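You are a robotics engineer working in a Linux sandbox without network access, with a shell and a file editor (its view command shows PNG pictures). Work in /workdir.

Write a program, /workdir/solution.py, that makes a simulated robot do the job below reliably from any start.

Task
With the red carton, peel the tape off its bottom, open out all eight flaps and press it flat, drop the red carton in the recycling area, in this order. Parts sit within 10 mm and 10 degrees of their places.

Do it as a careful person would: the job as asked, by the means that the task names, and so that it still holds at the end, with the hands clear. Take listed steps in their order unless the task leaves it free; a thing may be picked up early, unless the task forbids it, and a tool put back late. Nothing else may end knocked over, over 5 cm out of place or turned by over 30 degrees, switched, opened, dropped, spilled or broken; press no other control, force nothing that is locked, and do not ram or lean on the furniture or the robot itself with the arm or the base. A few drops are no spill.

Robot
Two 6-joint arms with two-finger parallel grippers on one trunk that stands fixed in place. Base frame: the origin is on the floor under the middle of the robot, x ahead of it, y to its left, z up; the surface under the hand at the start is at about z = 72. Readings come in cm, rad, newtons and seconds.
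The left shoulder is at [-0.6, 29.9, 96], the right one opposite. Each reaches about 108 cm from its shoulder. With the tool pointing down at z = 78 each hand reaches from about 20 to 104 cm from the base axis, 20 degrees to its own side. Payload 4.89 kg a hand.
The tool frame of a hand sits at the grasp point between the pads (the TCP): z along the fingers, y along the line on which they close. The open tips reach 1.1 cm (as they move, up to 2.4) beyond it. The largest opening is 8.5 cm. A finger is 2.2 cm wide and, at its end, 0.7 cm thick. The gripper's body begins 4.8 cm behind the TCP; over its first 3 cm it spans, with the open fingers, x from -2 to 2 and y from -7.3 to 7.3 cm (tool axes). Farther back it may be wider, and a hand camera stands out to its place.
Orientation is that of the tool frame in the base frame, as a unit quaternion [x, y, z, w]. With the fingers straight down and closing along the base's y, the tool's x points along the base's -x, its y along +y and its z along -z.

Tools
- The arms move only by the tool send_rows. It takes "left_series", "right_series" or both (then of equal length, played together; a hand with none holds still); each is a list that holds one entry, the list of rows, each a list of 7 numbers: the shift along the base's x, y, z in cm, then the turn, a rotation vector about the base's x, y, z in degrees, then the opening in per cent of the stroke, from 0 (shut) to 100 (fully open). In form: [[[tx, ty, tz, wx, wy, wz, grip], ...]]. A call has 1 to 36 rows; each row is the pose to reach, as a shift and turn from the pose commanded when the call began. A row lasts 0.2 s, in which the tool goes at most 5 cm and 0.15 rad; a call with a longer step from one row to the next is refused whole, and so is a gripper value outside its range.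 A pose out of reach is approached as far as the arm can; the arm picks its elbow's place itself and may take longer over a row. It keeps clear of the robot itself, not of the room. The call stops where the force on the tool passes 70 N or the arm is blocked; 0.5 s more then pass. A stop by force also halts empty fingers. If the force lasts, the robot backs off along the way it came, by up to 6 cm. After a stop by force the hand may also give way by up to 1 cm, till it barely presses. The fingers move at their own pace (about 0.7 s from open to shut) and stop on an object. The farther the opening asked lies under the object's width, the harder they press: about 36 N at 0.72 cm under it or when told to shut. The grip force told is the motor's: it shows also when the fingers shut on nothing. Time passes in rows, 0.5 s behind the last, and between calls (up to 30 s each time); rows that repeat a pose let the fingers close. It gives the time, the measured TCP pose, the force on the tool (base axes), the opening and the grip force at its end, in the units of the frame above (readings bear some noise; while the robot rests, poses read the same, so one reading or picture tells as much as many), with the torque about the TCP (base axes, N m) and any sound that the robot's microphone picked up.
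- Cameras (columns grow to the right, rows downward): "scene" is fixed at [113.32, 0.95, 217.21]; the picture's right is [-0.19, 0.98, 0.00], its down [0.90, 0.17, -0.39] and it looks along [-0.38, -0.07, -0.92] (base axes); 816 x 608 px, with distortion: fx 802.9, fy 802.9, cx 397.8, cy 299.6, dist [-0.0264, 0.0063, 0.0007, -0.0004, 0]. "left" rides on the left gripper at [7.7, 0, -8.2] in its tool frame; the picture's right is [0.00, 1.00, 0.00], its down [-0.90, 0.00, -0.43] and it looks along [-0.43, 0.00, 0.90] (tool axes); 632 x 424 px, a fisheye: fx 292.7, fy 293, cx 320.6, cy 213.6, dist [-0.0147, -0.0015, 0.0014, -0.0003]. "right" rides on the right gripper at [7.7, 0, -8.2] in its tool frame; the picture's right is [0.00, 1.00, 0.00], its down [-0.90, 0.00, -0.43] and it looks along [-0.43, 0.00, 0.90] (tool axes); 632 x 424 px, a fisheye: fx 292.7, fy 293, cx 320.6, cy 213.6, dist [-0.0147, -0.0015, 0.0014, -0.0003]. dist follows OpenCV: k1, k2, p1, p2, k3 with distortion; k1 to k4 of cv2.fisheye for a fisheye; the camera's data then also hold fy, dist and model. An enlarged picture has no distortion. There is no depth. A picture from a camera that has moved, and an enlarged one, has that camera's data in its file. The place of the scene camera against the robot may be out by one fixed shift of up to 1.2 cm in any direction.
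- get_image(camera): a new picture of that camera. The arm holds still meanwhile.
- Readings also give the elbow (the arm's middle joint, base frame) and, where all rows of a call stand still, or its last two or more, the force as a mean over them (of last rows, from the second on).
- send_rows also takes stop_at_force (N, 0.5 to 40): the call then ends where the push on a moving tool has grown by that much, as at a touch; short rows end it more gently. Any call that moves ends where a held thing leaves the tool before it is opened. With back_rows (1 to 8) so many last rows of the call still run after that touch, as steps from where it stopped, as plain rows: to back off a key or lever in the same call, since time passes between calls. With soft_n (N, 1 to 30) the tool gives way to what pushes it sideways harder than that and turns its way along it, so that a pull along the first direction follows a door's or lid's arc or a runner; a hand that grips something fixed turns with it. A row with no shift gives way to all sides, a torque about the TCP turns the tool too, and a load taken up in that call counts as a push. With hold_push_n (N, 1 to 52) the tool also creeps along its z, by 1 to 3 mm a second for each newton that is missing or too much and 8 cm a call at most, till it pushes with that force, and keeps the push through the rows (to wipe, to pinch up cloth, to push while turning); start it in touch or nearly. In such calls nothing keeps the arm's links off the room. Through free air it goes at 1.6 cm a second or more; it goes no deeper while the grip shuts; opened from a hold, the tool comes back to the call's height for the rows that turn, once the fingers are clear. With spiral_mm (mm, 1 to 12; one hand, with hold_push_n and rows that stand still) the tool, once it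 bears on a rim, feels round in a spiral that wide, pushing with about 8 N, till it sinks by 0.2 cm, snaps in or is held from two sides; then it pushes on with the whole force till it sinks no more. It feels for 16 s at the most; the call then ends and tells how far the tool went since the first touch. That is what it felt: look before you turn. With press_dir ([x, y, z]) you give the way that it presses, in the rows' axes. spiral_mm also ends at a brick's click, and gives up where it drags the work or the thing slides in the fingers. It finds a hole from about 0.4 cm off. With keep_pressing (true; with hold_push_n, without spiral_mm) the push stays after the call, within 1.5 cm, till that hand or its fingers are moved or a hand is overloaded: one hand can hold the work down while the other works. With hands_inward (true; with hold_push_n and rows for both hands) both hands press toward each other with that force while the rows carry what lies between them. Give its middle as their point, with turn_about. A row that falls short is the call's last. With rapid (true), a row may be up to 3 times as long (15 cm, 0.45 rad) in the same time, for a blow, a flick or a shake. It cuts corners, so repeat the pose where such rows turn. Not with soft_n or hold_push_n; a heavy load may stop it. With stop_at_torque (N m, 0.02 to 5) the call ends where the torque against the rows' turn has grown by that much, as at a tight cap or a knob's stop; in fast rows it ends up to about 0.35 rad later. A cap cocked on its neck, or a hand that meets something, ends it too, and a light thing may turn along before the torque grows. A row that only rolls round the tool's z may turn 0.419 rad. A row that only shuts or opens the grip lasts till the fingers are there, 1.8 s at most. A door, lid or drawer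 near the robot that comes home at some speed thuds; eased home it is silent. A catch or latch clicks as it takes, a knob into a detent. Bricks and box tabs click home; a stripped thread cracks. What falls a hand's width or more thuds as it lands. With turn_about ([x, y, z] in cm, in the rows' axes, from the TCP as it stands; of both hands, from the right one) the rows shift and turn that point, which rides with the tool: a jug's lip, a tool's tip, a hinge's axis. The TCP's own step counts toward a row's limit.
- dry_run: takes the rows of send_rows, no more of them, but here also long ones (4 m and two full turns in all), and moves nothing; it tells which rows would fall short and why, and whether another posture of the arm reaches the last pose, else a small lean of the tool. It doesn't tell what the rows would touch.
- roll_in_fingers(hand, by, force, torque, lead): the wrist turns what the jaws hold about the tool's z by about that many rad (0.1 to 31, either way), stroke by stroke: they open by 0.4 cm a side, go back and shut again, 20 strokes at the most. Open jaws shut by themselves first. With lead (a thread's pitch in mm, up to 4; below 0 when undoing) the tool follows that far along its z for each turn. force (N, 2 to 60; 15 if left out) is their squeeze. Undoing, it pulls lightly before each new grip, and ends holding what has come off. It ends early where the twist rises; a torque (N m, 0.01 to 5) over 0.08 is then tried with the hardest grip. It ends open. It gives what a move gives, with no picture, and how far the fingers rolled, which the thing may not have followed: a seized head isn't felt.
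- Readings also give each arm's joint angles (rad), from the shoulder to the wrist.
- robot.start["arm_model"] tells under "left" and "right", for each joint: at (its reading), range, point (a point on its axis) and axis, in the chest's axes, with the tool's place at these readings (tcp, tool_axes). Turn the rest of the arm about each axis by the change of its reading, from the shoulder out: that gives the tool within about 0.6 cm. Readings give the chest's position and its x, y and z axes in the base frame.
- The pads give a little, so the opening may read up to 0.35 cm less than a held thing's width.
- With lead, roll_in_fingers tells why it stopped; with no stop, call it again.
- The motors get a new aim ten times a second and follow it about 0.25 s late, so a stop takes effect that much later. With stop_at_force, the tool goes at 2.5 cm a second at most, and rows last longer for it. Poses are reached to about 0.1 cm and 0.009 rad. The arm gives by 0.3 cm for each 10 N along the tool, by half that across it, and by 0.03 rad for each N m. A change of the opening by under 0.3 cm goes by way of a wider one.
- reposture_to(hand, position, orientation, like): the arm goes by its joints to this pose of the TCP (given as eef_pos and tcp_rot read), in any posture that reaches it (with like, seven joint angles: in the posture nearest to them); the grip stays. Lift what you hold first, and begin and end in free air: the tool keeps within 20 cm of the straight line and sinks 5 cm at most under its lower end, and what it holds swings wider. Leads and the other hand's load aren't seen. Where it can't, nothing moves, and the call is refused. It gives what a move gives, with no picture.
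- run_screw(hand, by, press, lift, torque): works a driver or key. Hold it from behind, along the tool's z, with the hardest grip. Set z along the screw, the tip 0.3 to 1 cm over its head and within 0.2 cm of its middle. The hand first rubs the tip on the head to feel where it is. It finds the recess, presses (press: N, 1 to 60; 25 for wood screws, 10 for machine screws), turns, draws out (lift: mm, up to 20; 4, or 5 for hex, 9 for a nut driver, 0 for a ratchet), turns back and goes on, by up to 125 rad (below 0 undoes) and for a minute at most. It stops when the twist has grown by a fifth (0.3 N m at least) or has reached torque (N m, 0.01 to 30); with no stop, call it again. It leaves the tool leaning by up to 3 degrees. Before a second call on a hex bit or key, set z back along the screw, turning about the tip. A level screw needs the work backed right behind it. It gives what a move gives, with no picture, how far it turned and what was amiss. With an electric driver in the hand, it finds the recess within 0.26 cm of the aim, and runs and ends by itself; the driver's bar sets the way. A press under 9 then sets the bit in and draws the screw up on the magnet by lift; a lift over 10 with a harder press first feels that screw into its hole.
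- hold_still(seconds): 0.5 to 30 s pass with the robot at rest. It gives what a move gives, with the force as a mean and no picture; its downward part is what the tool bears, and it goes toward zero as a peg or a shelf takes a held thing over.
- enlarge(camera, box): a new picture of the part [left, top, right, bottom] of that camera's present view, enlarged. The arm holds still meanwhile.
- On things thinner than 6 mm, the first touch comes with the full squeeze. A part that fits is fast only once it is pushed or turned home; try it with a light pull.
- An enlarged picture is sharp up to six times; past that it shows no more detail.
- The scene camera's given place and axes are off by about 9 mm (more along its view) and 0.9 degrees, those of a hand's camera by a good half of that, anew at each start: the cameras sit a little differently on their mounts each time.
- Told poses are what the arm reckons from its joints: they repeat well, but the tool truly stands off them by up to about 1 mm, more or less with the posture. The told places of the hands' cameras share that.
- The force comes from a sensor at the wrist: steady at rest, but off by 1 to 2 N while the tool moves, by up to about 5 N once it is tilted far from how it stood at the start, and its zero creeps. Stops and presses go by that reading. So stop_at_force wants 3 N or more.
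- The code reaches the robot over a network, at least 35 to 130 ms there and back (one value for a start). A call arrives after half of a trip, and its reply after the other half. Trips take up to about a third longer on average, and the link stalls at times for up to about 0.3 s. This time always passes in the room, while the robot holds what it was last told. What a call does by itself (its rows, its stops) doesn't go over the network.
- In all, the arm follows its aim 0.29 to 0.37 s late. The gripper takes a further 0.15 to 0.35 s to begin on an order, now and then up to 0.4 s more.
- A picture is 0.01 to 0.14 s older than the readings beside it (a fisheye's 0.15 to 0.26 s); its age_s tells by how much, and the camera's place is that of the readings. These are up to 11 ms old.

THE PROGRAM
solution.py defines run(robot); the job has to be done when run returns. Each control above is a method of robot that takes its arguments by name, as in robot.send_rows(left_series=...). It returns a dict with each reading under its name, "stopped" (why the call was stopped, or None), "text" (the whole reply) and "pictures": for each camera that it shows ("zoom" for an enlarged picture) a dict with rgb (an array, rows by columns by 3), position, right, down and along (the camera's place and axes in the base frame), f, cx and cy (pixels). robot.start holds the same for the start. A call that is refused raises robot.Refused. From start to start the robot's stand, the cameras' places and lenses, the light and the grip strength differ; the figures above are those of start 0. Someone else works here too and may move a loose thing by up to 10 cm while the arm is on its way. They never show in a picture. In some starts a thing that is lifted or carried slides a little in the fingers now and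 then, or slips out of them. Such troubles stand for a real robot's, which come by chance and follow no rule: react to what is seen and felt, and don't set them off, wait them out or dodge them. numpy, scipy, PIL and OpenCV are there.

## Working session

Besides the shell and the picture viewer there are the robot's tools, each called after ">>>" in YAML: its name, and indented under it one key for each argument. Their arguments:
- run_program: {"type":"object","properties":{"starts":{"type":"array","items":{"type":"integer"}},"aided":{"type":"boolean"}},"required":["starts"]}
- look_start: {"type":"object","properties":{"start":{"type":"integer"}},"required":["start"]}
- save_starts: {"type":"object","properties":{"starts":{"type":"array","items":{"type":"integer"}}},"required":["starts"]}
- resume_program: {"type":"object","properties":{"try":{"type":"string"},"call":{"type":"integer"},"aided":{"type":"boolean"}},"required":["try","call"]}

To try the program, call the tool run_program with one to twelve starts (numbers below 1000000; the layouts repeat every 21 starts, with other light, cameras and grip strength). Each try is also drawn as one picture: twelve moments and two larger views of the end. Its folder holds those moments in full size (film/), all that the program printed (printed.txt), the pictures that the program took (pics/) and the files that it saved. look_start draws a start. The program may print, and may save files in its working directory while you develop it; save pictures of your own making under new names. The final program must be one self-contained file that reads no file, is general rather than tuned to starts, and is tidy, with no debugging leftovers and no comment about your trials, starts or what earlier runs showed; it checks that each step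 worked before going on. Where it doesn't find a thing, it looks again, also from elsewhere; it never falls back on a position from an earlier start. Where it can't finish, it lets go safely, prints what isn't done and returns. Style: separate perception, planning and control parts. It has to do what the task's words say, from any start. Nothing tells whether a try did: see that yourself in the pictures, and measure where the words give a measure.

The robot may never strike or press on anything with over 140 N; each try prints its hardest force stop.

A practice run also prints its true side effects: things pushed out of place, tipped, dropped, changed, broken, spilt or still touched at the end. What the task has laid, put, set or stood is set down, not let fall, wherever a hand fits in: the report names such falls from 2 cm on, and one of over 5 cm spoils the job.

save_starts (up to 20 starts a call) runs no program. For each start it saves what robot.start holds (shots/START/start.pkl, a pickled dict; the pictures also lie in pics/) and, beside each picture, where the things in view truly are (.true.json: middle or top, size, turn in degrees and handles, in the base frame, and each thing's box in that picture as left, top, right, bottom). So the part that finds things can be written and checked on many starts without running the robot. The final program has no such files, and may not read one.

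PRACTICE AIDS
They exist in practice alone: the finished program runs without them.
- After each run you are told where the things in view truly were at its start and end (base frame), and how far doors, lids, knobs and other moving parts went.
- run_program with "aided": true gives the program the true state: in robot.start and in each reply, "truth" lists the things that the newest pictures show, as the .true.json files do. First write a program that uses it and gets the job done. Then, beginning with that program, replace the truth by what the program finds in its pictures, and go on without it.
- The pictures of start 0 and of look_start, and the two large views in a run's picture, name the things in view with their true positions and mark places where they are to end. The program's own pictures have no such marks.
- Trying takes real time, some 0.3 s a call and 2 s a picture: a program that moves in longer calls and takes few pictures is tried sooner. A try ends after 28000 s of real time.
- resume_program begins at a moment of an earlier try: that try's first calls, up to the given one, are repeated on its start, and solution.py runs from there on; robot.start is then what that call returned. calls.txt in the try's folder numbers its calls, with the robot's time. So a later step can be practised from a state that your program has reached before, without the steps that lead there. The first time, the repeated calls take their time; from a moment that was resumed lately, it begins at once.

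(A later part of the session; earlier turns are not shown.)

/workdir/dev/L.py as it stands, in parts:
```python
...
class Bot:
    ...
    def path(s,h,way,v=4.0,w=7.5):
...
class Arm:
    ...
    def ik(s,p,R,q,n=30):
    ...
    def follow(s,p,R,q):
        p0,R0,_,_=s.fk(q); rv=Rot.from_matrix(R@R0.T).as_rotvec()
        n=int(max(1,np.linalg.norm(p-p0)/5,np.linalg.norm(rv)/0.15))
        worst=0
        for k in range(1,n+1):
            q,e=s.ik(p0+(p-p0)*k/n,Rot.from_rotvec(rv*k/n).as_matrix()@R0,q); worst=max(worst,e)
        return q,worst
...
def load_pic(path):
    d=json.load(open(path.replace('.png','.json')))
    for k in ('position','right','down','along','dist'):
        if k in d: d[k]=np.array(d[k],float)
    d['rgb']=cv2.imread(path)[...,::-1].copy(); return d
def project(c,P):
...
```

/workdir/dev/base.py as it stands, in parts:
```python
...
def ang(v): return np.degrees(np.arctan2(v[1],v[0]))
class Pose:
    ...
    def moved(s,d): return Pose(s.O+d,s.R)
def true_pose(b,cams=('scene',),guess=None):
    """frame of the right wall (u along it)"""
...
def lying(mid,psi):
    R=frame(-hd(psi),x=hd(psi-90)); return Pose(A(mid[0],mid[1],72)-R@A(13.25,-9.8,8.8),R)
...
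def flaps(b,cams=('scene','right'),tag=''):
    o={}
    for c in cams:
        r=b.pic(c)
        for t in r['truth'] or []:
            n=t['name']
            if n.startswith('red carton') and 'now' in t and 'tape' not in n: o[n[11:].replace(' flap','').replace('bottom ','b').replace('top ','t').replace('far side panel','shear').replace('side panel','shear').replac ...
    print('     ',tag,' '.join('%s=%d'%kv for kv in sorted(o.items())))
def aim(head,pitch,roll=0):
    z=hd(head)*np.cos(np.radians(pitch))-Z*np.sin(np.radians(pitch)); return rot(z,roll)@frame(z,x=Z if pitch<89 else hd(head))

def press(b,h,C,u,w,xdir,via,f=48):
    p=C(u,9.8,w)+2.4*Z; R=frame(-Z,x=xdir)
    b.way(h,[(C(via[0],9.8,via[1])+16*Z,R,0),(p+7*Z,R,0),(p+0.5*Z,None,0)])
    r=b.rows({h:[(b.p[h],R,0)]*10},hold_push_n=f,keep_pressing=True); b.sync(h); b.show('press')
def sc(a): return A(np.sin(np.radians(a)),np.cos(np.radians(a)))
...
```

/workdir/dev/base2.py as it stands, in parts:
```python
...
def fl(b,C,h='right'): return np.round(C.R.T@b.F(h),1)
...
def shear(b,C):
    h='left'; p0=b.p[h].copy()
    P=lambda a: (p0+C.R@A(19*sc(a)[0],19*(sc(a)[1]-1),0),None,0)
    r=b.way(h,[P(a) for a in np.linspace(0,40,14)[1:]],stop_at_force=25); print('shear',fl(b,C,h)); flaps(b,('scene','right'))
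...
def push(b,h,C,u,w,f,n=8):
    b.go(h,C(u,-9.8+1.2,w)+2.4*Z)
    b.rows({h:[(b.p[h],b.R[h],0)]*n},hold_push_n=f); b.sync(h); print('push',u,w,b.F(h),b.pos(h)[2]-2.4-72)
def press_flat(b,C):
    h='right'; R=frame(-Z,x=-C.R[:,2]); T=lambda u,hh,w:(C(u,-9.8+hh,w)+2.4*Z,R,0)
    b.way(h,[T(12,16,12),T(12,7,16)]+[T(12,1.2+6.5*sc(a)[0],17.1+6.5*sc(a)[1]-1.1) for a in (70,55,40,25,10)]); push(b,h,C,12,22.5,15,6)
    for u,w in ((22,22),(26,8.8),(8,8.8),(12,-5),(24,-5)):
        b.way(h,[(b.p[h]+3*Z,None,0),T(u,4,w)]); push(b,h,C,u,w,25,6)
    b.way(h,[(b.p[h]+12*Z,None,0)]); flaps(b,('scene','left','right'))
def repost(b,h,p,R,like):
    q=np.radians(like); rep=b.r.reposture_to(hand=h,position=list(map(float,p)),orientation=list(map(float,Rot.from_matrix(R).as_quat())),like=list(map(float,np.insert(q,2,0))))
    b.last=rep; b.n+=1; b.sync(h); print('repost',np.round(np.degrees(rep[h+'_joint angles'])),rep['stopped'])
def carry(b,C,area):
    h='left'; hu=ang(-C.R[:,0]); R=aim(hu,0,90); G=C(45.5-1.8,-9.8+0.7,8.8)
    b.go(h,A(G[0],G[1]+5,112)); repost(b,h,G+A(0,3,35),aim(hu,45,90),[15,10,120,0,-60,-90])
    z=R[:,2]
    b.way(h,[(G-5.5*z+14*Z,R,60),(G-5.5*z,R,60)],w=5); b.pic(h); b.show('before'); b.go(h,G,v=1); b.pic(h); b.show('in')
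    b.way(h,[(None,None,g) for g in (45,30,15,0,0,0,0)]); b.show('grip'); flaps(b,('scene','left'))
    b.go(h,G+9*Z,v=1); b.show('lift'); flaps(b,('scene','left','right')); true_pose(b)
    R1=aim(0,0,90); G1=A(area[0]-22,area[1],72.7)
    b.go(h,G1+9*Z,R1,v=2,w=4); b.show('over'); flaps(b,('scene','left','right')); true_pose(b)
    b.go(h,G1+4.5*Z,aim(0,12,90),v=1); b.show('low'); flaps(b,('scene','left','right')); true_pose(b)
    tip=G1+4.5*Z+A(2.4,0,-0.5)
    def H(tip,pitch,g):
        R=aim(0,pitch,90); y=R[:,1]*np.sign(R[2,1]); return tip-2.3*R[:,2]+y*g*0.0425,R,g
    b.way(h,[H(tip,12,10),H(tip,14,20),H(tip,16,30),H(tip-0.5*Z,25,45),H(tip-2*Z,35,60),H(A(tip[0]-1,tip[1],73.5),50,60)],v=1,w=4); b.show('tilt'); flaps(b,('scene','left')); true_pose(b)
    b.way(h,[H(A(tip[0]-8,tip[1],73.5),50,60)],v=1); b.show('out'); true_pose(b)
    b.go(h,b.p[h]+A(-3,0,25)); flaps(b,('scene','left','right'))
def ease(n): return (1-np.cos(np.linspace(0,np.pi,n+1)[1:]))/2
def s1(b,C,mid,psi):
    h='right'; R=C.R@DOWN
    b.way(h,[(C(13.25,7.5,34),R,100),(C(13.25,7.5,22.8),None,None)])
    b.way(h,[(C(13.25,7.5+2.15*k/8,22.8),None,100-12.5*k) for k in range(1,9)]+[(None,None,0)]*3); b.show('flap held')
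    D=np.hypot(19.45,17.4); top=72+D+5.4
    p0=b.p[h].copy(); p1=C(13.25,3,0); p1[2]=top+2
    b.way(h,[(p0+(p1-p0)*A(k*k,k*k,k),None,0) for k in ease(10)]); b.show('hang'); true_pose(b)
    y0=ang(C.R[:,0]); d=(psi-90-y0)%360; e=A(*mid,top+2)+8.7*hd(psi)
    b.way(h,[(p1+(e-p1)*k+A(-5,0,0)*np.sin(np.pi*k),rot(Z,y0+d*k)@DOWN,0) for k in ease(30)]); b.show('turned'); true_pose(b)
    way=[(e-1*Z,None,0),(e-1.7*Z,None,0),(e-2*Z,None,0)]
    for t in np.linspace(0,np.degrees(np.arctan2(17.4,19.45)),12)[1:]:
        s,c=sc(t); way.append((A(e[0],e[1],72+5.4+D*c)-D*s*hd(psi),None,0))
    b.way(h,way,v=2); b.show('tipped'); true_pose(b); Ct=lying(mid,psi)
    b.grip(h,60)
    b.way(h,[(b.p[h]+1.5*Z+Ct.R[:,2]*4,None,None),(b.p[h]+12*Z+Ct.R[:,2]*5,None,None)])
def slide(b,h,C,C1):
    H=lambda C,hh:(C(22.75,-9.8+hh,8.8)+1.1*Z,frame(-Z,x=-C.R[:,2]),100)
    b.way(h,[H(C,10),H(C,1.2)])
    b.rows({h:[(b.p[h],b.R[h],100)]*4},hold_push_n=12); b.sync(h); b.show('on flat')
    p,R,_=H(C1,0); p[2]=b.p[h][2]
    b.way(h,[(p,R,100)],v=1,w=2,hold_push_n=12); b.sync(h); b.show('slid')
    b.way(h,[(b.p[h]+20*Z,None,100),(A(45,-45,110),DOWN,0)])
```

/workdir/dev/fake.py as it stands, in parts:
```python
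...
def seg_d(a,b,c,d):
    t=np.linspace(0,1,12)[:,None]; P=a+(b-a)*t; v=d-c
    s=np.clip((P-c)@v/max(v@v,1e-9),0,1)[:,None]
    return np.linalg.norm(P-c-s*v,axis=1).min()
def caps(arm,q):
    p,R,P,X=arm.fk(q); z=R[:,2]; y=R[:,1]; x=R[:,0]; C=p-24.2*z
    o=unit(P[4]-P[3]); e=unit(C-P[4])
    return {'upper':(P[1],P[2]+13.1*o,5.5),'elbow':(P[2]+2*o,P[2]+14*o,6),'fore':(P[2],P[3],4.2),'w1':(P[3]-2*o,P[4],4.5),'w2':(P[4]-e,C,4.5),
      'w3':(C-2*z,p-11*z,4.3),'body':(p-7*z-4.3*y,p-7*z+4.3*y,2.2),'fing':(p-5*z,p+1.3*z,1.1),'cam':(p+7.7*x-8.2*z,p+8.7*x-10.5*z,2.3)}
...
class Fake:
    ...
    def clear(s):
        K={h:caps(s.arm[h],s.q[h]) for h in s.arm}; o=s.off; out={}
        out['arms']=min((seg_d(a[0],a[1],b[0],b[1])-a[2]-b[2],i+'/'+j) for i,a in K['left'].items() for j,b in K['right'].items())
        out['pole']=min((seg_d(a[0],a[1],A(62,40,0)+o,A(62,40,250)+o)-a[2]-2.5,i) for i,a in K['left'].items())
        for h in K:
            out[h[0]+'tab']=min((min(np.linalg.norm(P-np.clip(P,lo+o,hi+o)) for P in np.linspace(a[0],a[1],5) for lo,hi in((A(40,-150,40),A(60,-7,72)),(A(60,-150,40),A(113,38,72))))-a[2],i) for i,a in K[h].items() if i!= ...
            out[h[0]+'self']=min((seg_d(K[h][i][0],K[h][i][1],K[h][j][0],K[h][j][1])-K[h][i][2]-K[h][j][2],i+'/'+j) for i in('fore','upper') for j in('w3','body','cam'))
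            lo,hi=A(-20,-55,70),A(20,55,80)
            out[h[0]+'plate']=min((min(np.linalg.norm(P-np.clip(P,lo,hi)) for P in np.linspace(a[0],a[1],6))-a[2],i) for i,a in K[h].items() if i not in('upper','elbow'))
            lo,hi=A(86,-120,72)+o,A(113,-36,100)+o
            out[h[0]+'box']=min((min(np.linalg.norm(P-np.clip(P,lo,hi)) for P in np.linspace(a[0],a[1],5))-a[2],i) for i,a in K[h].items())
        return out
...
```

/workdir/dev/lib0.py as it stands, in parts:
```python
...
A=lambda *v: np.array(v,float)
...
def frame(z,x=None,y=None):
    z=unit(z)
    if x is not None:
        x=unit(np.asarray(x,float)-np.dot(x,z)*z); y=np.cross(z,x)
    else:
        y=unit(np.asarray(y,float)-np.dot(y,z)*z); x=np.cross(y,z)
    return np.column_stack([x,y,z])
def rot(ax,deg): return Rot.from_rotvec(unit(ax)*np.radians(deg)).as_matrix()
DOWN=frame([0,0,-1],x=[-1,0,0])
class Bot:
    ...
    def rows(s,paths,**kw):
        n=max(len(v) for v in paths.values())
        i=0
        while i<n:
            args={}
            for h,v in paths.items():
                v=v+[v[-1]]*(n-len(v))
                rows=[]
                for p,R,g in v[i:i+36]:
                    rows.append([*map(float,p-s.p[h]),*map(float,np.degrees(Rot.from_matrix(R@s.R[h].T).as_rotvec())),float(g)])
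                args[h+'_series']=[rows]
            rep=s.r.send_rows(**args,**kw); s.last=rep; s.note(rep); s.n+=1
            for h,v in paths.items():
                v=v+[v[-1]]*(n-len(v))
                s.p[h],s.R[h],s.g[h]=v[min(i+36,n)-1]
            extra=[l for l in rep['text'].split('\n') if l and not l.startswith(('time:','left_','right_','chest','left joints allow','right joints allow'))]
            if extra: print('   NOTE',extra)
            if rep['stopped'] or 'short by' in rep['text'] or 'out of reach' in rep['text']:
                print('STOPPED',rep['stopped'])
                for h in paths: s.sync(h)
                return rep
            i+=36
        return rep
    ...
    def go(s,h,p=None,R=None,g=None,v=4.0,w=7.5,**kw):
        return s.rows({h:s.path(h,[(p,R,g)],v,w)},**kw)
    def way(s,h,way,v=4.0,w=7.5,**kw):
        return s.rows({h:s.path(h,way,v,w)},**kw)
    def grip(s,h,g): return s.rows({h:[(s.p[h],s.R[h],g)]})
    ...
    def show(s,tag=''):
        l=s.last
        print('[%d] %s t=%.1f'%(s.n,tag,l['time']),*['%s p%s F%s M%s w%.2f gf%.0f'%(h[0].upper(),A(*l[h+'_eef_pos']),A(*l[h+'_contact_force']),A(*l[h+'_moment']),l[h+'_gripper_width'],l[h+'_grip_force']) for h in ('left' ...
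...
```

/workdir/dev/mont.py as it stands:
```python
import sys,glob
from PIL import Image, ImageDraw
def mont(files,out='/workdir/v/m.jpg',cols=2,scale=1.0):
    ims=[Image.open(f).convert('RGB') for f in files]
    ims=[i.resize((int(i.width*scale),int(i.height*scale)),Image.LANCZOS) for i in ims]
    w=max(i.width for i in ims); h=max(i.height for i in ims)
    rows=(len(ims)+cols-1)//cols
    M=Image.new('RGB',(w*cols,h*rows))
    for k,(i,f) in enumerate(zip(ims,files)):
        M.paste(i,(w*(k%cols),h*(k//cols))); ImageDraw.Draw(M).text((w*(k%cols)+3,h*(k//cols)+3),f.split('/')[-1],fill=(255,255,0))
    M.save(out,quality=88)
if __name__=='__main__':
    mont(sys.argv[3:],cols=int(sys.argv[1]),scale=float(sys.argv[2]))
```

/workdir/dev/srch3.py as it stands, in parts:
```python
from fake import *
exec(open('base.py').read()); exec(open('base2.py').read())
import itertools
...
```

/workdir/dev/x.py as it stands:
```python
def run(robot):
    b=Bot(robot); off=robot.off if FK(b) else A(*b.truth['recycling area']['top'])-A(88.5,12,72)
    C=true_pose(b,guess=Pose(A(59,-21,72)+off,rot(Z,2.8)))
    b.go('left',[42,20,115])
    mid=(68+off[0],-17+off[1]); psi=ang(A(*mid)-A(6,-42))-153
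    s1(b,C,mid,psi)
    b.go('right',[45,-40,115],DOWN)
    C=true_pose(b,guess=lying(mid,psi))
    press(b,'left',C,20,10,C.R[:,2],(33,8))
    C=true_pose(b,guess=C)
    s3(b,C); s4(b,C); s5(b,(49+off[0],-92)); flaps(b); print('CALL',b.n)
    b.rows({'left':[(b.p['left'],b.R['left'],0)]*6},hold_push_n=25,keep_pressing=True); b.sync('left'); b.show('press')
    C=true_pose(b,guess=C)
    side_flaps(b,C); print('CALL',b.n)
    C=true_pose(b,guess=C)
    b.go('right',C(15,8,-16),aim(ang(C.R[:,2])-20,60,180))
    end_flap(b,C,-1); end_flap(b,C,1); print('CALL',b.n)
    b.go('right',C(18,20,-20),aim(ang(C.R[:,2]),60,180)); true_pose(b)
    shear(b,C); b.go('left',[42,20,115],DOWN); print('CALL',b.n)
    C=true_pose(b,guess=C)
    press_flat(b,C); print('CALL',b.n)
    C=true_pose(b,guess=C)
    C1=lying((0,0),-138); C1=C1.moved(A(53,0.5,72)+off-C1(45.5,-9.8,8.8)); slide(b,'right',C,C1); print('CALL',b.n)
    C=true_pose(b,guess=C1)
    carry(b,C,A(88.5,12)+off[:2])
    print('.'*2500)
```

View /workdir/runs/020_start0/film.png

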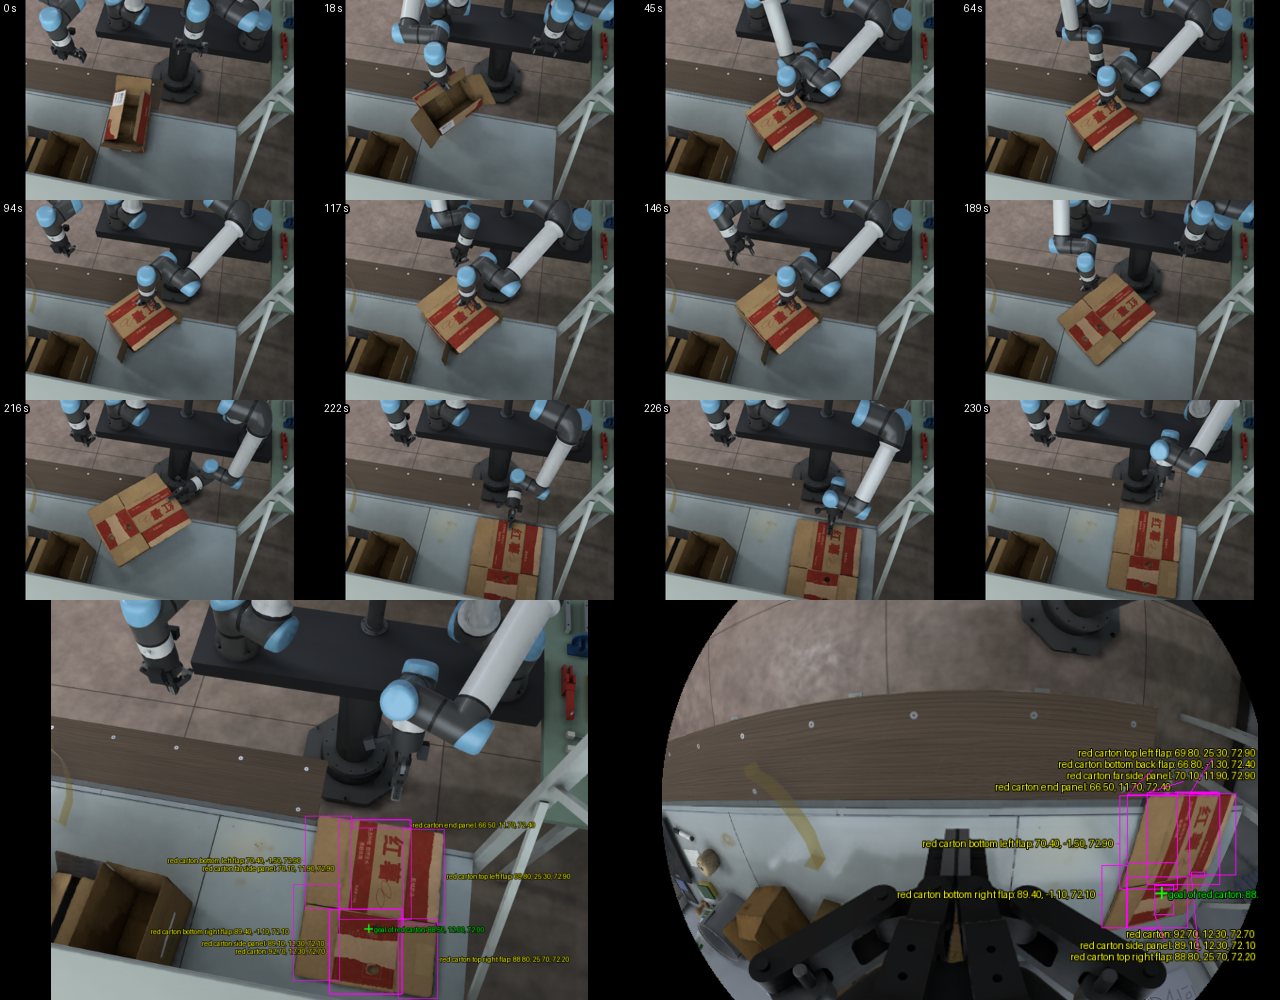

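```bash
cd /workdir/dev; python3 - <<'E'
s=open('lib0.py').read()
s=s.replace("'left joints allow','right joints allow'))]","'left joints allow','right joints allow','stops so far'))]")
open('lib0.py','w').write(s)
s=open('base2.py').read()
s=s.replace("""    b.go(h,C(u,-9.8+1.2,w)+2.4*Z)
""","""    b.way(h,[(C(u,-9.8+k,w)+2.4*Z,None,0) for k in (2.8,2.2,1.8,1.5)])
""")
s=s.replace("T(12,1.2+6.5*sc(a)[0]","T(12,2.0+6.5*sc(a)[0]").replace("(70,55,40,25,10)","(70,55,40,25)")
s=s.replace("""    b.grip(h,60)
    b.way(h,[(b.p[h]+1.5*Z+Ct.R[:,2]*4,None,None),(b.p[h]+12*Z+Ct.R[:,2]*5,None,None)])
def slide""","""    b.grip(h,100)
    b.way(h,[(b.p[h]+7*Z,None,None),(b.p[h]+13*Z-Ct.R[:,2]*6,None,None)])
def slide""")
s=s.replace("b.way(h,[H(C,10),H(C,1.2)])","b.way(h,[H(C,10),H(C,3),H(C,2.2),H(C,1.7),H(C,1.4)])")
s=s.replace("b.way(h,[(b.p[h]+20*Z,None,100),(A(45,-45,110),DOWN,0)])","b.way(h,[(b.p[h]+20*Z,None,100),(A(45,-45 if h=='right' else 25,110),DOWN,0)])")
s=s.replace("H=lambda C,hh:(C(22.75,-9.8+hh,8.8)+1.1*Z,frame(-Z,x=-C.R[:,2]),100)","H=lambda C,hh:(C(22.75 if h=='right' else 28,-9.8+hh,8.8)+1.1*Z,frame(-Z,x=-C.R[:,2] if h=='right' else C.R[:,0]),100)")
i=s.index("    R1=aim(0,0,90); G1=A(area"); j=s.index("def ease")
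s=s[:i]+"""    R1=aim(0,0,90); G1=A(area[0]-28.5-4.2,area[1],72.7)
    b.go(h,G1+9*Z,R1,v=2,w=4); b.show('over'); flaps(b,('scene','left','right')); true_pose(b)
    b.way(h,[(G1+2*Z,None,0),(G1+1*Z,None,0),(G1+0.4*Z,None,0),(G1,None,0)],v=1.5); b.show('low'); flaps(b,('scene','left','right')); true_pose(b)
    b.grip(h,60); b.way(h,[(G1-A(5.5,0,0),None,60),(G1+A(-5.5,0,12),None,60),(G1+A(-3,0,35),aim(0,45,90),60)],w=5); true_pose(b)
    repost(b,h,A(55,area[1]+5,110),DOWN,[0,10,80,90,90,0]); flaps(b,('scene','left','right'))
"""+s[j:]
s+="""
def top_right(b,C):
    h='left'; hw=ang(-C.R[:,2]); u=20
    T=lambda w,hh,pitch:(lambda R:(C(u,-9.8+hh,w)-2.35*R[:,2],R,0))(aim(hw,pitch,180))
    b.way(h,[(b.p[h]+8*Z,None,0),(C(u+3,22,30),aim(hw,80,180),0),T(31,22,65),T(30,12,50),T(25,10,47),T(21.6,7.6,47)],w=6); flaps(b,('left','scene'))
    b.way(h,[T(17.4+7.3*sc(a)[1]-0.9*sc(a)[0],0.45+7.3*sc(a)[0]+0.7*sc(a)[0],np.interp(a,[0,50],[62,47])) for a in np.linspace(50,0,9)],v=1); print(fl(b,C,h)); flaps(b,('left','scene'))
    b.way(h,[T(30,3,62),T(31,24,70)]); flaps(b,('left','scene'))
def top_front(b,C):
    h='right'; R=rot(C.R[:,0],0)@aim(ang(C.R[:,2])+20,68,180)
    T=lambda a,hh:(C(8.6*sc(a)[0]-1.3*sc(a)[1],-9.8+hh,17.1+8*sc(a)[1]+1.3*sc(a)[0])-2.35*R[:,2],R,0)
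    b.way(h,[(C(0,22,-5),R,0),T(-85,26),T(-85,17)]); flaps(b,('right','scene'))
    b.way(h,[T(a,17) for a in np.linspace(-75,0,9)]); print(fl(b,C)); flaps(b,('right','scene'))
    b.way(h,[T(-30,17),T(-30,27),(C(10,24,-15),R,0)]); flaps(b,('right','scene'))
"""
open('base2.py','w').write(s)
s=open('x.py').read()
s=s.replace("""    shear(b,C); b.go""","""    top_front(b,C); b.go('right',A(45,-45,110),DOWN); top_right(b,C); print('CALL',b.n)
    C=true_pose(b,guess=C); press(b,'left',C,14,9,C.R[:,2],(18,18),25)
    shear(b,C); b.go""")
s=s.replace("""    print('.'*2500)""","""    C1=lying((0,0),-90); C1=C1.moved(A(88.5,12,72)+off-C1(22.75,-9.8,8.8)); C=true_pose(b,guess=C1.moved(A(-10,0,0))); slide(b,'left',C,C1); flaps(b,('scene','left','right'))
    print('.'*2500)""")
open('x.py','w').write(s)
E
cat lib0.py base.py base2.py x.py > ../solution.py; time python3 fake.py 0 1 2 2>&1 | grep -E '!!|START|Err|line|CALL'
```

```text
START 0
CALL 48
CALL 70
  !! call 47 r q[ -7  49 127 228  73 -13] err0.000 dq0.39 s0.90 rtab=3(cam) rself=4(fore/w3) rplate=5(w1)
  !! call 48 r q[-19  46 133 228  64 -21] err0.000 dq0.01 s0.90 rtab=3(cam) rself=5(fore/w3)
  !! call 51 r q[ -12   34  127  153   36 -100] err0.000 dq0.27 s0.59 rtab=3(cam) rself=4(fore/w3)
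  !! call 52 r q[ -20   24  139  145   38 -112] err0.000 dq0.02 s0.59 rtab=3(cam)
CALL 87
  !! call 56 r q[ -5  49  59 114  69 -72] err0.000 dq0.16 s0.88 rbox=-2(cam)
  !! call 57 r q[  4  52  54 115  70 -64] err0.000 dq0.05 s0.93 rbox=-2(cam)
  !! call 60 l q[  13   60   52   88   53 -126] err0.000 dq0.10 s0.80 pole=1(fore)
CALL 107
CALL 113
CALL 135
CALL 139
  !! call 99 l q[  27   12   87  -39 -109  -70] err0.000 dq0.26 s0.82 lself=6(fore/w3) lplate=-0(w3)
  !! call 101 l q[ 14  49  80 130  90  14] err0.000 dq0.08 s1.00 pole=3(w1)
  !! call 104 l q[  5 -12 107  95  90   5] err0.000 dq0.18 s1.00 pole=0(w1)
START 1
  !! call 33 r q[ -76   41  103  136   61 -107] err0.000 dq0.00 s0.88 rtab=3(cam)
  !! call 34 r q[ -76   41  103  136   61 -107] err0.000 dq0.00 s0.88 rtab=3(cam)
CALL 48
CALL 70
  !! call 47 r q[  3  49 127 228  73 -13] err0.000 dq0.39 s0.90 rtab=3(cam) rself=4(fore/w3) rplate=6(w2)
  !! call 48 r q[ -9  45 133 228  64 -21] err0.000 dq0.01 s0.90 rtab=3(cam) rself=5(fore/w3)
  !! call 51 r q[  -2   34  127  153   36 -100] err0.000 dq0.27 s0.59 rtab=3(cam) rself=4(fore/w3)
  !! call 52 r q[ -10   24  139  145   38 -112] err0.000 dq0.02 s0.59 rtab=3(cam)
CALL 87
  !! call 56 r q[  5  49  59 114  69 -72] err0.000 dq0.16 s0.88 rbox=-1(cam)
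  !! call 57 r q[ 13  52  53 115  70 -64] err0.000 dq0.05 s0.93 rbox=0(cam)
  !! call 60 l q[   5   43   86  106   52 -124] err0.000 dq0.09 s0.79 pole=3(fore)
CALL 107
CALL 113
CALL 135
CALL 139
  !! call 96 l q[  16   35  144   88 -106  -90] err0.000 dq0.10 s0.76 lplate=1(w3)
  !! call 97 l q[  16   54  139  103 -106  -90] err0.000 dq0.06 s0.96 lplate=0(w3)
  !! call 98 l q[  16   54  139  103 -106  -90] err0.000 dq0.00 s0.96 lplate=0(w3)
  !! call 99 l q[  14   -4  103  -36 -100  -80] err0.000 dq0.33 s0.94 lplate=-4(w3)
START 2
CALL 48
CALL 70
  !! call 47 r q[ -6  50 119 222  75 -11] err0.000 dq0.33 s0.92 rtab=3(cam) rself=4(fore/w3)
  !! call 48 r q[-16  46 126 223  67 -18] err0.000 dq0.01 s0.92 rtab=3(cam) rself=5(fore/w3)
  !! call 51 r q[-11  38 120 153  36 -95] err0.000 dq0.25 s0.59 rtab=3(cam) rself=4(fore/w3)
  !! call 52 r q[ -17   28  132  148   37 -106] err0.000 dq0.02 s0.59 rtab=3(cam)
CALL 87
  !! call 56 r q[ -5  56  44 108  69 -71] err0.000 dq0.22 s0.89 rbox=-1(cam)
  !! call 57 r q[  3  61  37 107  70 -63] err0.000 dq0.07 s0.93 rbox=-2(cam)
  !! call 58 r q[-19   0 105 107  68 -86] err0.000 dq0.40 s0.93 rbox=3(cam)
  !! call 60 l q[  12   71   29   75   54 -129] err0.737 dq0.28 s0.81 pole=2(fore)
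  !! call 62 l q[  12   66    7   63   73 -122] err0.690 dq0.19 s0.91 pole=4(fore) ltab=5(cam)
CALL 107
  !! call 63 l q[  33   65   17   83   90 -100] err0.683 dq0.27 s0.97
CALL 113
CALL 135
CALL 139
  !! call 104 l q[  5 -12 107  95  90   5] err0.000 dq0.28 s1.00 pole=0(w1)
real	0m9.809s
user	0m9.772s
sys	0m0.089s
```

```bash
cd /workdir/dev; cat > t.py <<'E'
from fake import *
exec(open('base.py').read())
for i in range(3):
    f=Fake(i,False); arm=f.arm['left']; q=np.radians([20,45,110,60,-110,-88])
    for pitch in (15,40,60,70,80):
        R=aim(0,pitch,90); y=R[:,1]*np.sign(R[2,1]); tip=A(67,12,72.6 if pitch>30 else 77)+f.off
        q,e=arm.ik(tip-1.3*R[:,2]+y*3.5,R,q,100); f.q['left']=q
        print(i,pitch,np.round(np.degrees(q)),'%.3f'%e,{k:round(v[0],1) for k,v in f.clear().items() if v[0]<8})
E
python3 t.py; python3 - <<'E'
import sys; sys.path.insert(0,'/workdir/dev')
from L import *
from PIL import Image, ImageDraw
ims=[]
for s in (0,3,6,9,21,24):
    c=load_pic(f'/workdir/shots/{s}/pics/000_scene.png'); im=Image.fromarray(c['rgb']); d=ImageDraw.Draw(im)
    for z0 in range(72,160,10): 
        p=project(c,A(62,40,z0)); d.ellipse([p[0]-3,p[1]-3,p[0]+3,p[1]+3],fill='red')
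    im.crop((416,0,816,608)).save(f'/workdir/v/t{len(ims)}.png'); ims.append(f'/workdir/v/t{len(ims)}.png')
from mont import mont; mont(ims,cols=6,scale=0.65)
E
```

```text
0 15 [  23.   39.  107.   40. -112.  -84.] 0.000 {'ltab': np.float64(4.3), 'lself': np.float64(7.0), 'rself': np.float64(7.7)}
0 40 [  20.   44.   90.    2. -105.  -77.] 0.000 {'ltab': np.float64(3.1), 'lself': np.float64(7.3), 'rself': np.float64(7.7)}
0 60 [ 17.  52.  70. -29. -99. -75.] 0.000 {'ltab': np.float64(5.2), 'lself': np.float64(6.7), 'rself': np.float64(7.7)}
0 70 [ 16.  58.  58. -44. -95. -75.] 0.000 {'pole': np.float64(7.7), 'ltab': np.float64(5.9), 'lself': np.float64(5.7), 'rself': np.float64(7.7)}
0 80 [ 15.  66.  44. -60. -93. -75.] 0.000 {'pole': np.float64(6.6), 'ltab': np.float64(6.4), 'lself': np.float64(4.7), 'rself': np.float64(7.7)}
1 15 [  11.   31.  124.   50. -101.  -87.] 0.000 {'ltab': np.float64(4.3), 'lself': np.float64(7.5), 'rself': np.float64(7.7)}
1 40 [  9.  35. 108.  13. -97. -84.] 0.000 {'pole': np.float64(8.0), 'ltab': np.float64(3.1), 'lself': np.float64(7.6), 'rself': np.float64(7.7)}
1 60 [  8.  42.  91. -18. -94. -83.] 0.000 {'ltab': np.float64(5.2), 'lself': np.float64(7.2), 'rself': np.float64(7.7)}
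1 70 [  7.  47.  81. -33. -93. -83.] 0.000 {'ltab': np.float64(5.9), 'lself': np.float64(6.2), 'rself': np.float64(7.7)}
1 80 [  7.  53.  70. -47. -91. -83.] 0.000 {'pole': np.float64(8.0), 'ltab': np.float64(6.4), 'lself': np.float64(5.4), 'rself': np.float64(7.7)}
2 15 [  20.   42.  100.   36. -110.  -85.] 0.000 {'ltab': np.float64(4.3), 'lself': np.float64(7.1), 'rself': np.float64(7.7)}
2 40 [  18.   49.   81.   -2. -104.  -78.] 0.000 {'ltab': np.float64(3.1), 'lself': np.float64(7.4), 'rself': np.float64(7.7)}
2 60 [ 16.  58.  59. -35. -98. -76.] 0.000 {'ltab': np.float64(5.2), 'lself': np.float64(6.3), 'rself': np.float64(7.7)}
2 70 [ 15.  65.  44. -52. -95. -76.] 0.000 {'pole': np.float64(7.8), 'ltab': np.float64(5.9), 'lself': np.float64(5.3), 'rself': np.float64(7.7)}
2 80 [ 14.  77.  21. -66. -92. -76.] 0.145 {'pole': np.float64(6.8), 'ltab': np.float64(5.5), 'lself': np.float64(4.5), 'rself': np.float64(7.7)}
```

View /workdir/v/m.jpg

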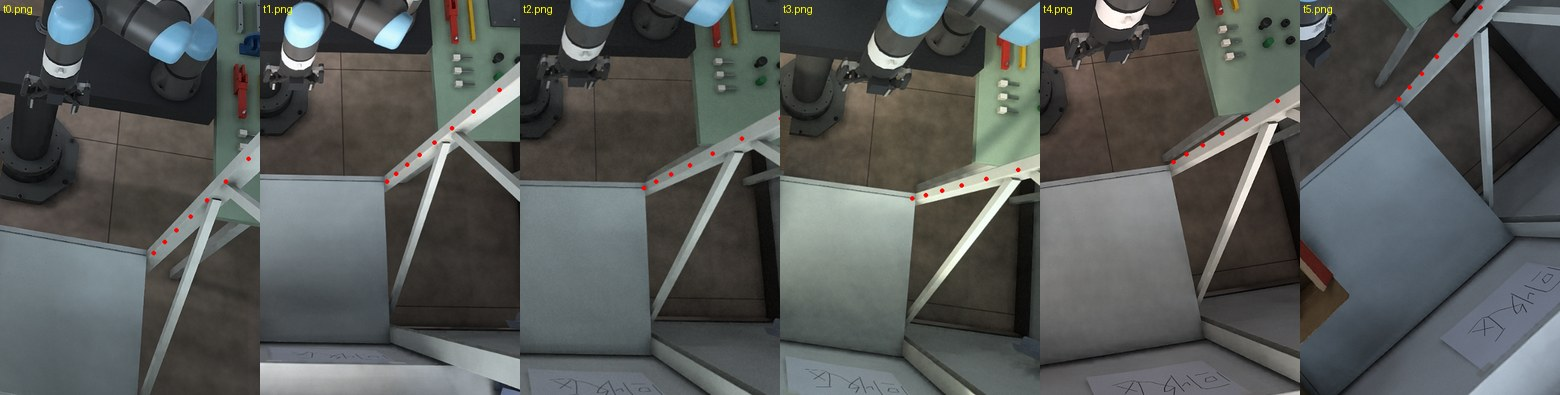

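```bash
cd /workdir/dev; python3 - <<'E'
s=open('fake.py').read()
s=s.replace("""out['pole']=min((seg_d(a[0],a[1],A(62,40,0)+o,A(62,40,250)+o)-a[2]-2.5,i) for i,a in K['left'].items())""",
"""out['pole']=min((min(np.linalg.norm(P-np.clip(P,A(59.5,37.5,0)+o,A(120,42,250)+o)) for P in np.linspace(a[0],a[1],14))-a[2],i) for i,a in K['left'].items())""")
open('fake.py','w').write(s)
E
cat > srch6.py <<'E'
from fake import *
exec(open('base.py').read())
F=[Fake(i,False) for i in range(3)]
def plates(C,tf=-54,tl=0):
    P=[]
    for k in np.linspace(0,9.5,6):
        for u in np.linspace(0,26.5,14): P.append((u,9.65+k*sc(-tl)[0],17.4+k*sc(tl)[1]))
        for v in np.linspace(-9.5,9.5,10):
            P.append((26.5+k*sc(30)[0],v,17.1+k*sc(30)[1]))
            if tf is not None: P.append((k*sc(tf)[0],v,17.1+k*sc(tf)[1]))
    for u in np.linspace(0,26.5,14):
        for w in np.linspace(0,17,9): P.append((u,9.65,w))
    return C.O+np.array(P)@C.R.T
def pd(P,a):
    v=a[1]-a[0]; s=np.clip((P-a[0])@v/max(v@v,1e-9),0,1)[:,None]; return np.linalg.norm(P-a[0]-s*v,axis=1).min()-a[2]
def work(f):
    mid=A(68,-17)+f.off[:2]; return lying(mid,ang(mid-A(6,-42))-153)
def ev(f,h,poses,P):
    arm=f.arm[h]; q=arm.q0.copy(); out=[]
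    for p,R in poses:
        q,e=arm.follow(p,R,q); q,e=arm.ik(p,R,q,60)
        if e>2e-3: return (-9,'ik')
        f.q[h]=q; c=f.clear(); out+=[(v[0],k+v[1]) for k,v in c.items() if (k[0]==h[0] or k=='pole' and h=='left')]
        out+=[(pd(P,a),'flap'+n) for n,a in caps(arm,q).items() if n in('w3','body','cam','w2','w1')]
        out.append(((q[2]-np.radians(15))*20,'q3')); out.append(((abs(np.sin(q[4]))-0.3)*30,'sing'))
    return min(out)
if __name__=='__main__':
  res=[]
  for de in (0,20,35,50):
    for u in (10,15,20):
        for p0,p1 in ((35,50),(42,55),(47,62)):
          for roll in (180,):
            r=[]
            for f in F:
                C=work(f); hw=ang(-C.R[:,2])+de*np.sign(np.cross(-C.R[:,2],-C.R[:,0])[2])
                T=lambda w,hh,pitch:(lambda R:(C(u+(w-22)*np.tan(np.radians(de))*(w>26),-9.8+hh,w)-2.35*R[:,2],R))(aim(hw,pitch,roll))
                r.append(ev(f,'left',[T(29,13,p0),T(21.6,7.6,p0),T(23.3,4.2,(p0+p1)/2),T(24.7,0.5,p1)],plates(C)))
            res.append((min(r)[0],de,u,p0,p1,roll,r))
  for x in sorted(res,reverse=True)[:10]: print(x[1:6],*['%.1f %s'%y for y in x[6]])
E
python3 srch6.py
```

```text
(35, 10, 47, 62, 180) -1.2 flapw3 -1.2 flapw3 -1.2 flapw3
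(20, 15, 47, 62, 180) -0.8 polew1 -1.7 polew1 -0.4 flapw3
(35, 10, 42, 55, 180) -1.8 polew1 -2.1 polew1 -1.4 polew1
(50, 10, 47, 62, 180) -2.7 flapw3 -2.7 flapw3 -2.7 flapw3
(50, 20, 35, 50, 180) -1.5 polew1 -0.8 flapbody -2.7 polew1
(20, 15, 42, 55, 180) -2.2 polew1 -3.0 polew1 -1.7 polew1
(50, 20, 42, 55, 180) -2.2 polew1 -1.1 flapw3 -3.3 polew1
(35, 15, 47, 62, 180) -3.3 polew1 -2.9 polew1 -3.0 polew1
(50, 10, 42, 55, 180) -3.7 polew1 -1.9 polew1 -3.5 polew1
(35, 10, 35, 50, 180) -3.6 polew1 -3.8 polew1 -3.2 polew1
```

```bash
cd /workdir/dev; python3 - <<'E'
s=open('base2.py').read()
i=s.index("    R1=aim(0,0,90); G1=A(area"); j=s.index("def ease")
s=s[:i]+"""    R1=aim(0,0,90); G1=A(area[0]-22.5,area[1],72.7)
    b.go(h,G1+9*Z,R1,v=2,w=4); b.show('over'); flaps(b,('scene','left','right')); true_pose(b)
    b.go(h,G1+5.5*Z,aim(0,7,90),v=1); b.show('low'); flaps(b,('scene','left','right')); true_pose(b)
    tip=G1+5.5*Z+A(2.4,0,-0.6)
    def H(tip,pitch,g):
        R=aim(0,pitch,90); y=R[:,1]*np.sign(R[2,1]); return tip-(2.4-1.3*(g/100)**2)*R[:,2]+y*g*0.0425,R,g
    b.way(h,[H(tip,8,15),H(tip,12,30),H(tip-1*Z,22,60),H(tip-2.5*Z,35,90),H(A(tip[0],tip[1],73),50,100)],v=1,w=4); b.show('tilt'); flaps(b,('scene','left')); true_pose(b)
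    b.way(h,[H(A(tip[0]-1,tip[1],72.7),70,100)],v=1,w=3); b.show('steep'); flaps(b,('scene','left')); true_pose(b)
    b.way(h,[H(A(tip[0]-5,tip[1],72.7),70,100)],v=0.5); b.show('out'); flaps(b,('scene','left')); true_pose(b)
    b.go(h,b.p[h]+A(-8,0,22),aim(0,55,90)); flaps(b,('scene','left','right'))
    repost(b,h,A(50,area[1]-5,110),DOWN,[0,10,80,90,90,0]); flaps(b,('scene','left','right'))
"""+s[j:]
s=s[:s.index("def top_right")]
s=s.replace("(A(45,-45 if h=='right' else 25,110),DOWN,0)","(A(45,-45 if h=='right' else 12,110),DOWN,0)")
open('base2.py','w').write(s)
s=open('x.py').read()
s=s.replace("""    top_front(b,C); b.go('right',A(45,-45,110),DOWN); top_right(b,C); print('CALL',b.n)
    C=true_pose(b,guess=C); press(b,'left',C,14,9,C.R[:,2],(18,18),25)
""","")
open('x.py','w').write(s)
E
cat lib0.py base.py base2.py x.py > ../solution.py; time python3 fake.py 0 1 2 2>&1 | grep -E '!!|START|Err|line' | grep -v 'call [45][0-9] '
```

```text
START 0
  !! call 88 l q[  23   44  111   57 -113  -87] err0.000 dq0.04 s0.92 ltab=1(body)
  !! call 89 l q[  18   49   76  -16 -101  -76] err0.000 dq0.14 s0.92 ltab=1(body)
START 1
  !! call 33 r q[ -76   41  103  136   61 -107] err0.000 dq0.00 s0.88 rtab=3(cam)
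  !! call 34 r q[ -76   41  103  136   61 -107] err0.000 dq0.00 s0.88 rtab=3(cam)
  !! call 88 l q[  12   39  128   69 -101  -89] err0.000 dq0.03 s0.98 ltab=1(body)
  !! call 89 l q[  8  39  96  -6 -95 -84] err0.000 dq0.15 s0.98 ltab=1(body)
START 2
  !! call 88 l q[  21   47  104   53 -111  -87] err0.000 dq0.04 s0.93 ltab=1(body)
  !! call 89 l q[  16   54   66  -21 -100  -77] err0.000 dq0.14 s0.94 ltab=1(body)
real	0m9.071s
user	0m9.120s
sys	0m0.054s
```

>>> run_program:
  starts: [2,3,4,5,6,7,8,9]
  aided: true

```text
start 2: the program ran to its end; ended at 253 s after 182 calls; force stops 10, the hardest at 105 N; side effects: none; picture: runs/021_start2/film.png
truly, at the start (base frame, cm): red carton middle [64.0, -21.0, 80.8], turned -87.0 degrees; recycling area top [93.5, 12.0, 72.0], turned -90.0 degrees; red carton top front flap middle [60.2, -21.2, 91.9], turned to -53.3 degrees (shut 90.0, open 0.0); red carton top right flap middle [77.5, -26.3, 92.4], turned to 51.2 degrees (shut 90.0, open 0.0); red carton top left flap middle [76.9, -12.9, 93.7], turned to 27.4 degrees (shut 90.0, open 0.0); green-marked carton top front flap middle [93.3, -43.9, 95.6], turned to -1.0 degrees (shut 90.0, open 0.0)
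truly, at the end (base frame, cm): red carton middle [104.8, -17.6, 81.8], turned -24.0 degrees
truly, parts that move: red carton top front flap turns from 90 (shut) to 0 (open) degrees: -53.3 at the start, -54.2 to -47.7 on the way, -47.7 at the end; red carton top right flap turns from 90 (shut) to 0 (open) degrees: 51.2 at the start, 9 to 51.8 on the way, 9.1 at the end; red carton top left flap turns from 90 (shut) to 0 (open) degrees: 27.4 at the start, -90.6 to 27.4 on the way, 25.6 at the end; green-marked carton top front flap turns from 90 (shut) to 0 (open) degrees: -1 at the start, -1 to -1 on the way, -1 at the end; red carton far side panel turns from 0 (shut) to 88 (open) degrees: 0 at the start, 0 to 0 on the way, -0 at the end; red carton top back flap turns from 90 (shut) to 0 (open) degrees: -28.7 at the start, -32.3 to -13.3 on the way, -13.3 at the end; red carton end panel turns from 0 (shut) to 88 (open) degrees: 0 at the start, 0 to 0 on the way, 0 at the end; red carton side panel turns from 0 (shut) to 88 (open) degrees: -0 at the start, -0 to -0 on the way, -0 at the end
....................................................................................................................................................................................................................................................................................................................................................................................................................................................................................................................................................................................................................................................................................................................................................................................................................................................................................................................................................................................................................................................................................................................................................................................................................................................................................................................................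...............................................................................................................................................................................................................................................................................................................................................................................................................................................................................................................................................................................................................................................................................................................................................................................................................................................................................................................................................................................................................................................................................................................................................................................................................................................................

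start 3: the program ran to its end; ended at 256 s after 182 calls; force stops 8, the hardest at 117 N; side effects: none; picture: runs/021_start3/film.png
truly, at the start (base frame, cm): red carton middle [59.0, -21.0, 80.8], turned -87.0 degrees; recycling area top [88.5, 12.0, 72.0], turned -90.0 degrees; red carton top front flap middle [55.2, -21.2, 91.9], turned to -53.3 degrees (shut 90.0, open 0.0); red carton top right flap middle [72.5, -26.3, 92.4], turned to 51.2 degrees (shut 90.0, open 0.0); red carton top left flap middle [71.9, -12.9, 93.7], turned to 27.4 degrees (shut 90.0, open 0.0); red carton side panel middle [72.7, -30.0, 80.8], turned to -0.0 degrees (shut 0.0, open 88.0); green-marked carton top front flap middle [88.3, -43.9, 95.6], turned to -1.0 degrees (shut 90.0, open 0.0); red carton bottom front flap middle [63.8, -20.8, 72.5], turned to 89.9 degrees (shut 90.0, open 0.0); red carton far side panel middle [71.8, -10.7, 80.8], turned to 0.0 degrees (shut 0.0, open 88.0); red carton bottom right flap middle [72.5, -25.2, 72.2], turned to 90.2 degrees (shut 90.0, open 0.0)
truly, at the end (base frame, cm): red carton middle [100.7, -11.3, 81.8], turned 143.0 degrees
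truly, parts that move: red carton top front flap turns from 90 (shut) to 0 (open) degrees: -53.3 at the start, -56.5 to -35.1 on the way, -35.1 at the end; red carton top right flap turns from 90 (shut) to 0 (open) degrees: 51.2 at the start, 28.9 to 51.8 on the way, 28.9 at the end; red carton top left flap turns from 90 (shut) to 0 (open) degrees: 27.4 at the start, -91 to 27.4 on the way, 23.2 at the end; red carton side panel turns from 0 (shut) to 88 (open) degrees: -0 at the start, -1 to 1 on the way, -0.9 at the end; green-marked carton top front flap turns from 90 (shut) to 0 (open) degrees: -1 at the start, -1 to -1 on the way, -1 at the end; red carton bottom front flap turns from 90 (shut) to 0 (open) degrees: 89.9 at the start, 89 to 90.7 on the way, 89.6 at the end; red carton far side panel turns from 0 (shut) to 88 (open) degrees: 0 at the start, -1 to 1 on the way, -0.9 at the end; red carton bottom right flap turns from 90 (shut) to 0 (open) degrees: 90.2 at the start, -0.1 to 90.2 on the way, 6 at the end
................................................................................................................................................................................................................................................................................................................................................................................................................................................................................................................................................................................................................................................................................................................................................................................................................................................................................................................................................................................................................................................................................................................................................................................................................................................................................................................................................................................................................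...................................................................................................................................................................................................................................................................................................................................................................................................................................................................................................................................................................................................................................................................................................................................................................................................................................................................................................................................................................................................................................................................................................................................................................................

start 4: the program ran to its end; ended at 242 s after 182 calls; force stops 7, the hardest at 106 N; side effects: none; picture: runs/021_start4/film.png
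truly, at the start (base frame, cm): red carton middle [54.0, -11.0, 80.8], turned -87.0 degrees; recycling area top [83.5, 22.0, 72.0], turned -90.0 degrees; red carton top front flap middle [50.2, -11.2, 91.9], turned to -53.3 degrees (shut 90.0, open 0.0); red carton top left flap middle [66.9, -2.9, 93.7], turned to 27.4 degrees (shut 90.0, open 0.0); red carton top right flap middle [67.5, -16.3, 92.4], turned to 51.2 degrees (shut 90.0, open 0.0); green-marked carton top front flap middle [83.2, -33.9, 95.6], turned to -1.0 degrees (shut 90.0, open 0.0); red carton far side panel middle [66.8, -0.7, 80.8], turned to 0.0 degrees (shut 0.0, open 88.0); red carton side panel middle [67.7, -20.0, 80.8], turned to -0.0 degrees (shut 0.0, open 88.0)
truly, at the end (base frame, cm): red carton middle [98.6, -4.0, 81.8], turned 141.0 degrees; recycling area top [83.5, 22.0, 72.0], turned -90.0 degrees; green-marked carton top front flap middle [83.2, -33.9, 95.6], turned to -1.0 degrees (shut 90.0, open 0.0); foil-lined carton top front flap middle [83.4, -50.5, 90.6], turned to -35.0 degrees (shut 90.0, open 0.0); red carton end panel middle [78.0, 12.7, 81.8], turned to 0.6 degrees (shut 0.0, open 88.0); red carton bottom back flap middle [77.2, 4.4, 81.8], turned to 104.7 degrees (shut 90.0, open 0.0)
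truly, parts that move: red carton top front flap turns from 90 (shut) to 0 (open) degrees: -53.3 at the start, -54.8 to 1 on the way, 1 at the end; red carton top left flap turns from 90 (shut) to 0 (open) degrees: 27.4 at the start, -90.9 to 27.4 on the way, 22.9 at the end; red carton top right flap turns from 90 (shut) to 0 (open) degrees: 51.2 at the start, 28.7 to 51.9 on the way, 28.7 at the end; green-marked carton top front flap turns from 90 (shut) to 0 (open) degrees: -1 at the start, -1 to -1 on the way, -1 at the end; red carton far side panel turns from 0 (shut) to 88 (open) degrees: 0 at the start, -1 to 1.1 on the way, -0 at the end; red carton side panel turns from 0 (shut) to 88 (open) degrees: -0 at the start, -1 to 1.1 on the way, -0 at the end; red carton top back flap turns from 90 (shut) to 0 (open) degrees: -28.7 at the start, -30.8 to -28.7 on the way, -30.3 at the end; red carton end panel turns from 0 (shut) to 88 (open) degrees: 0 at the start, -1.1 to 1 on the way, 0.6 at the end
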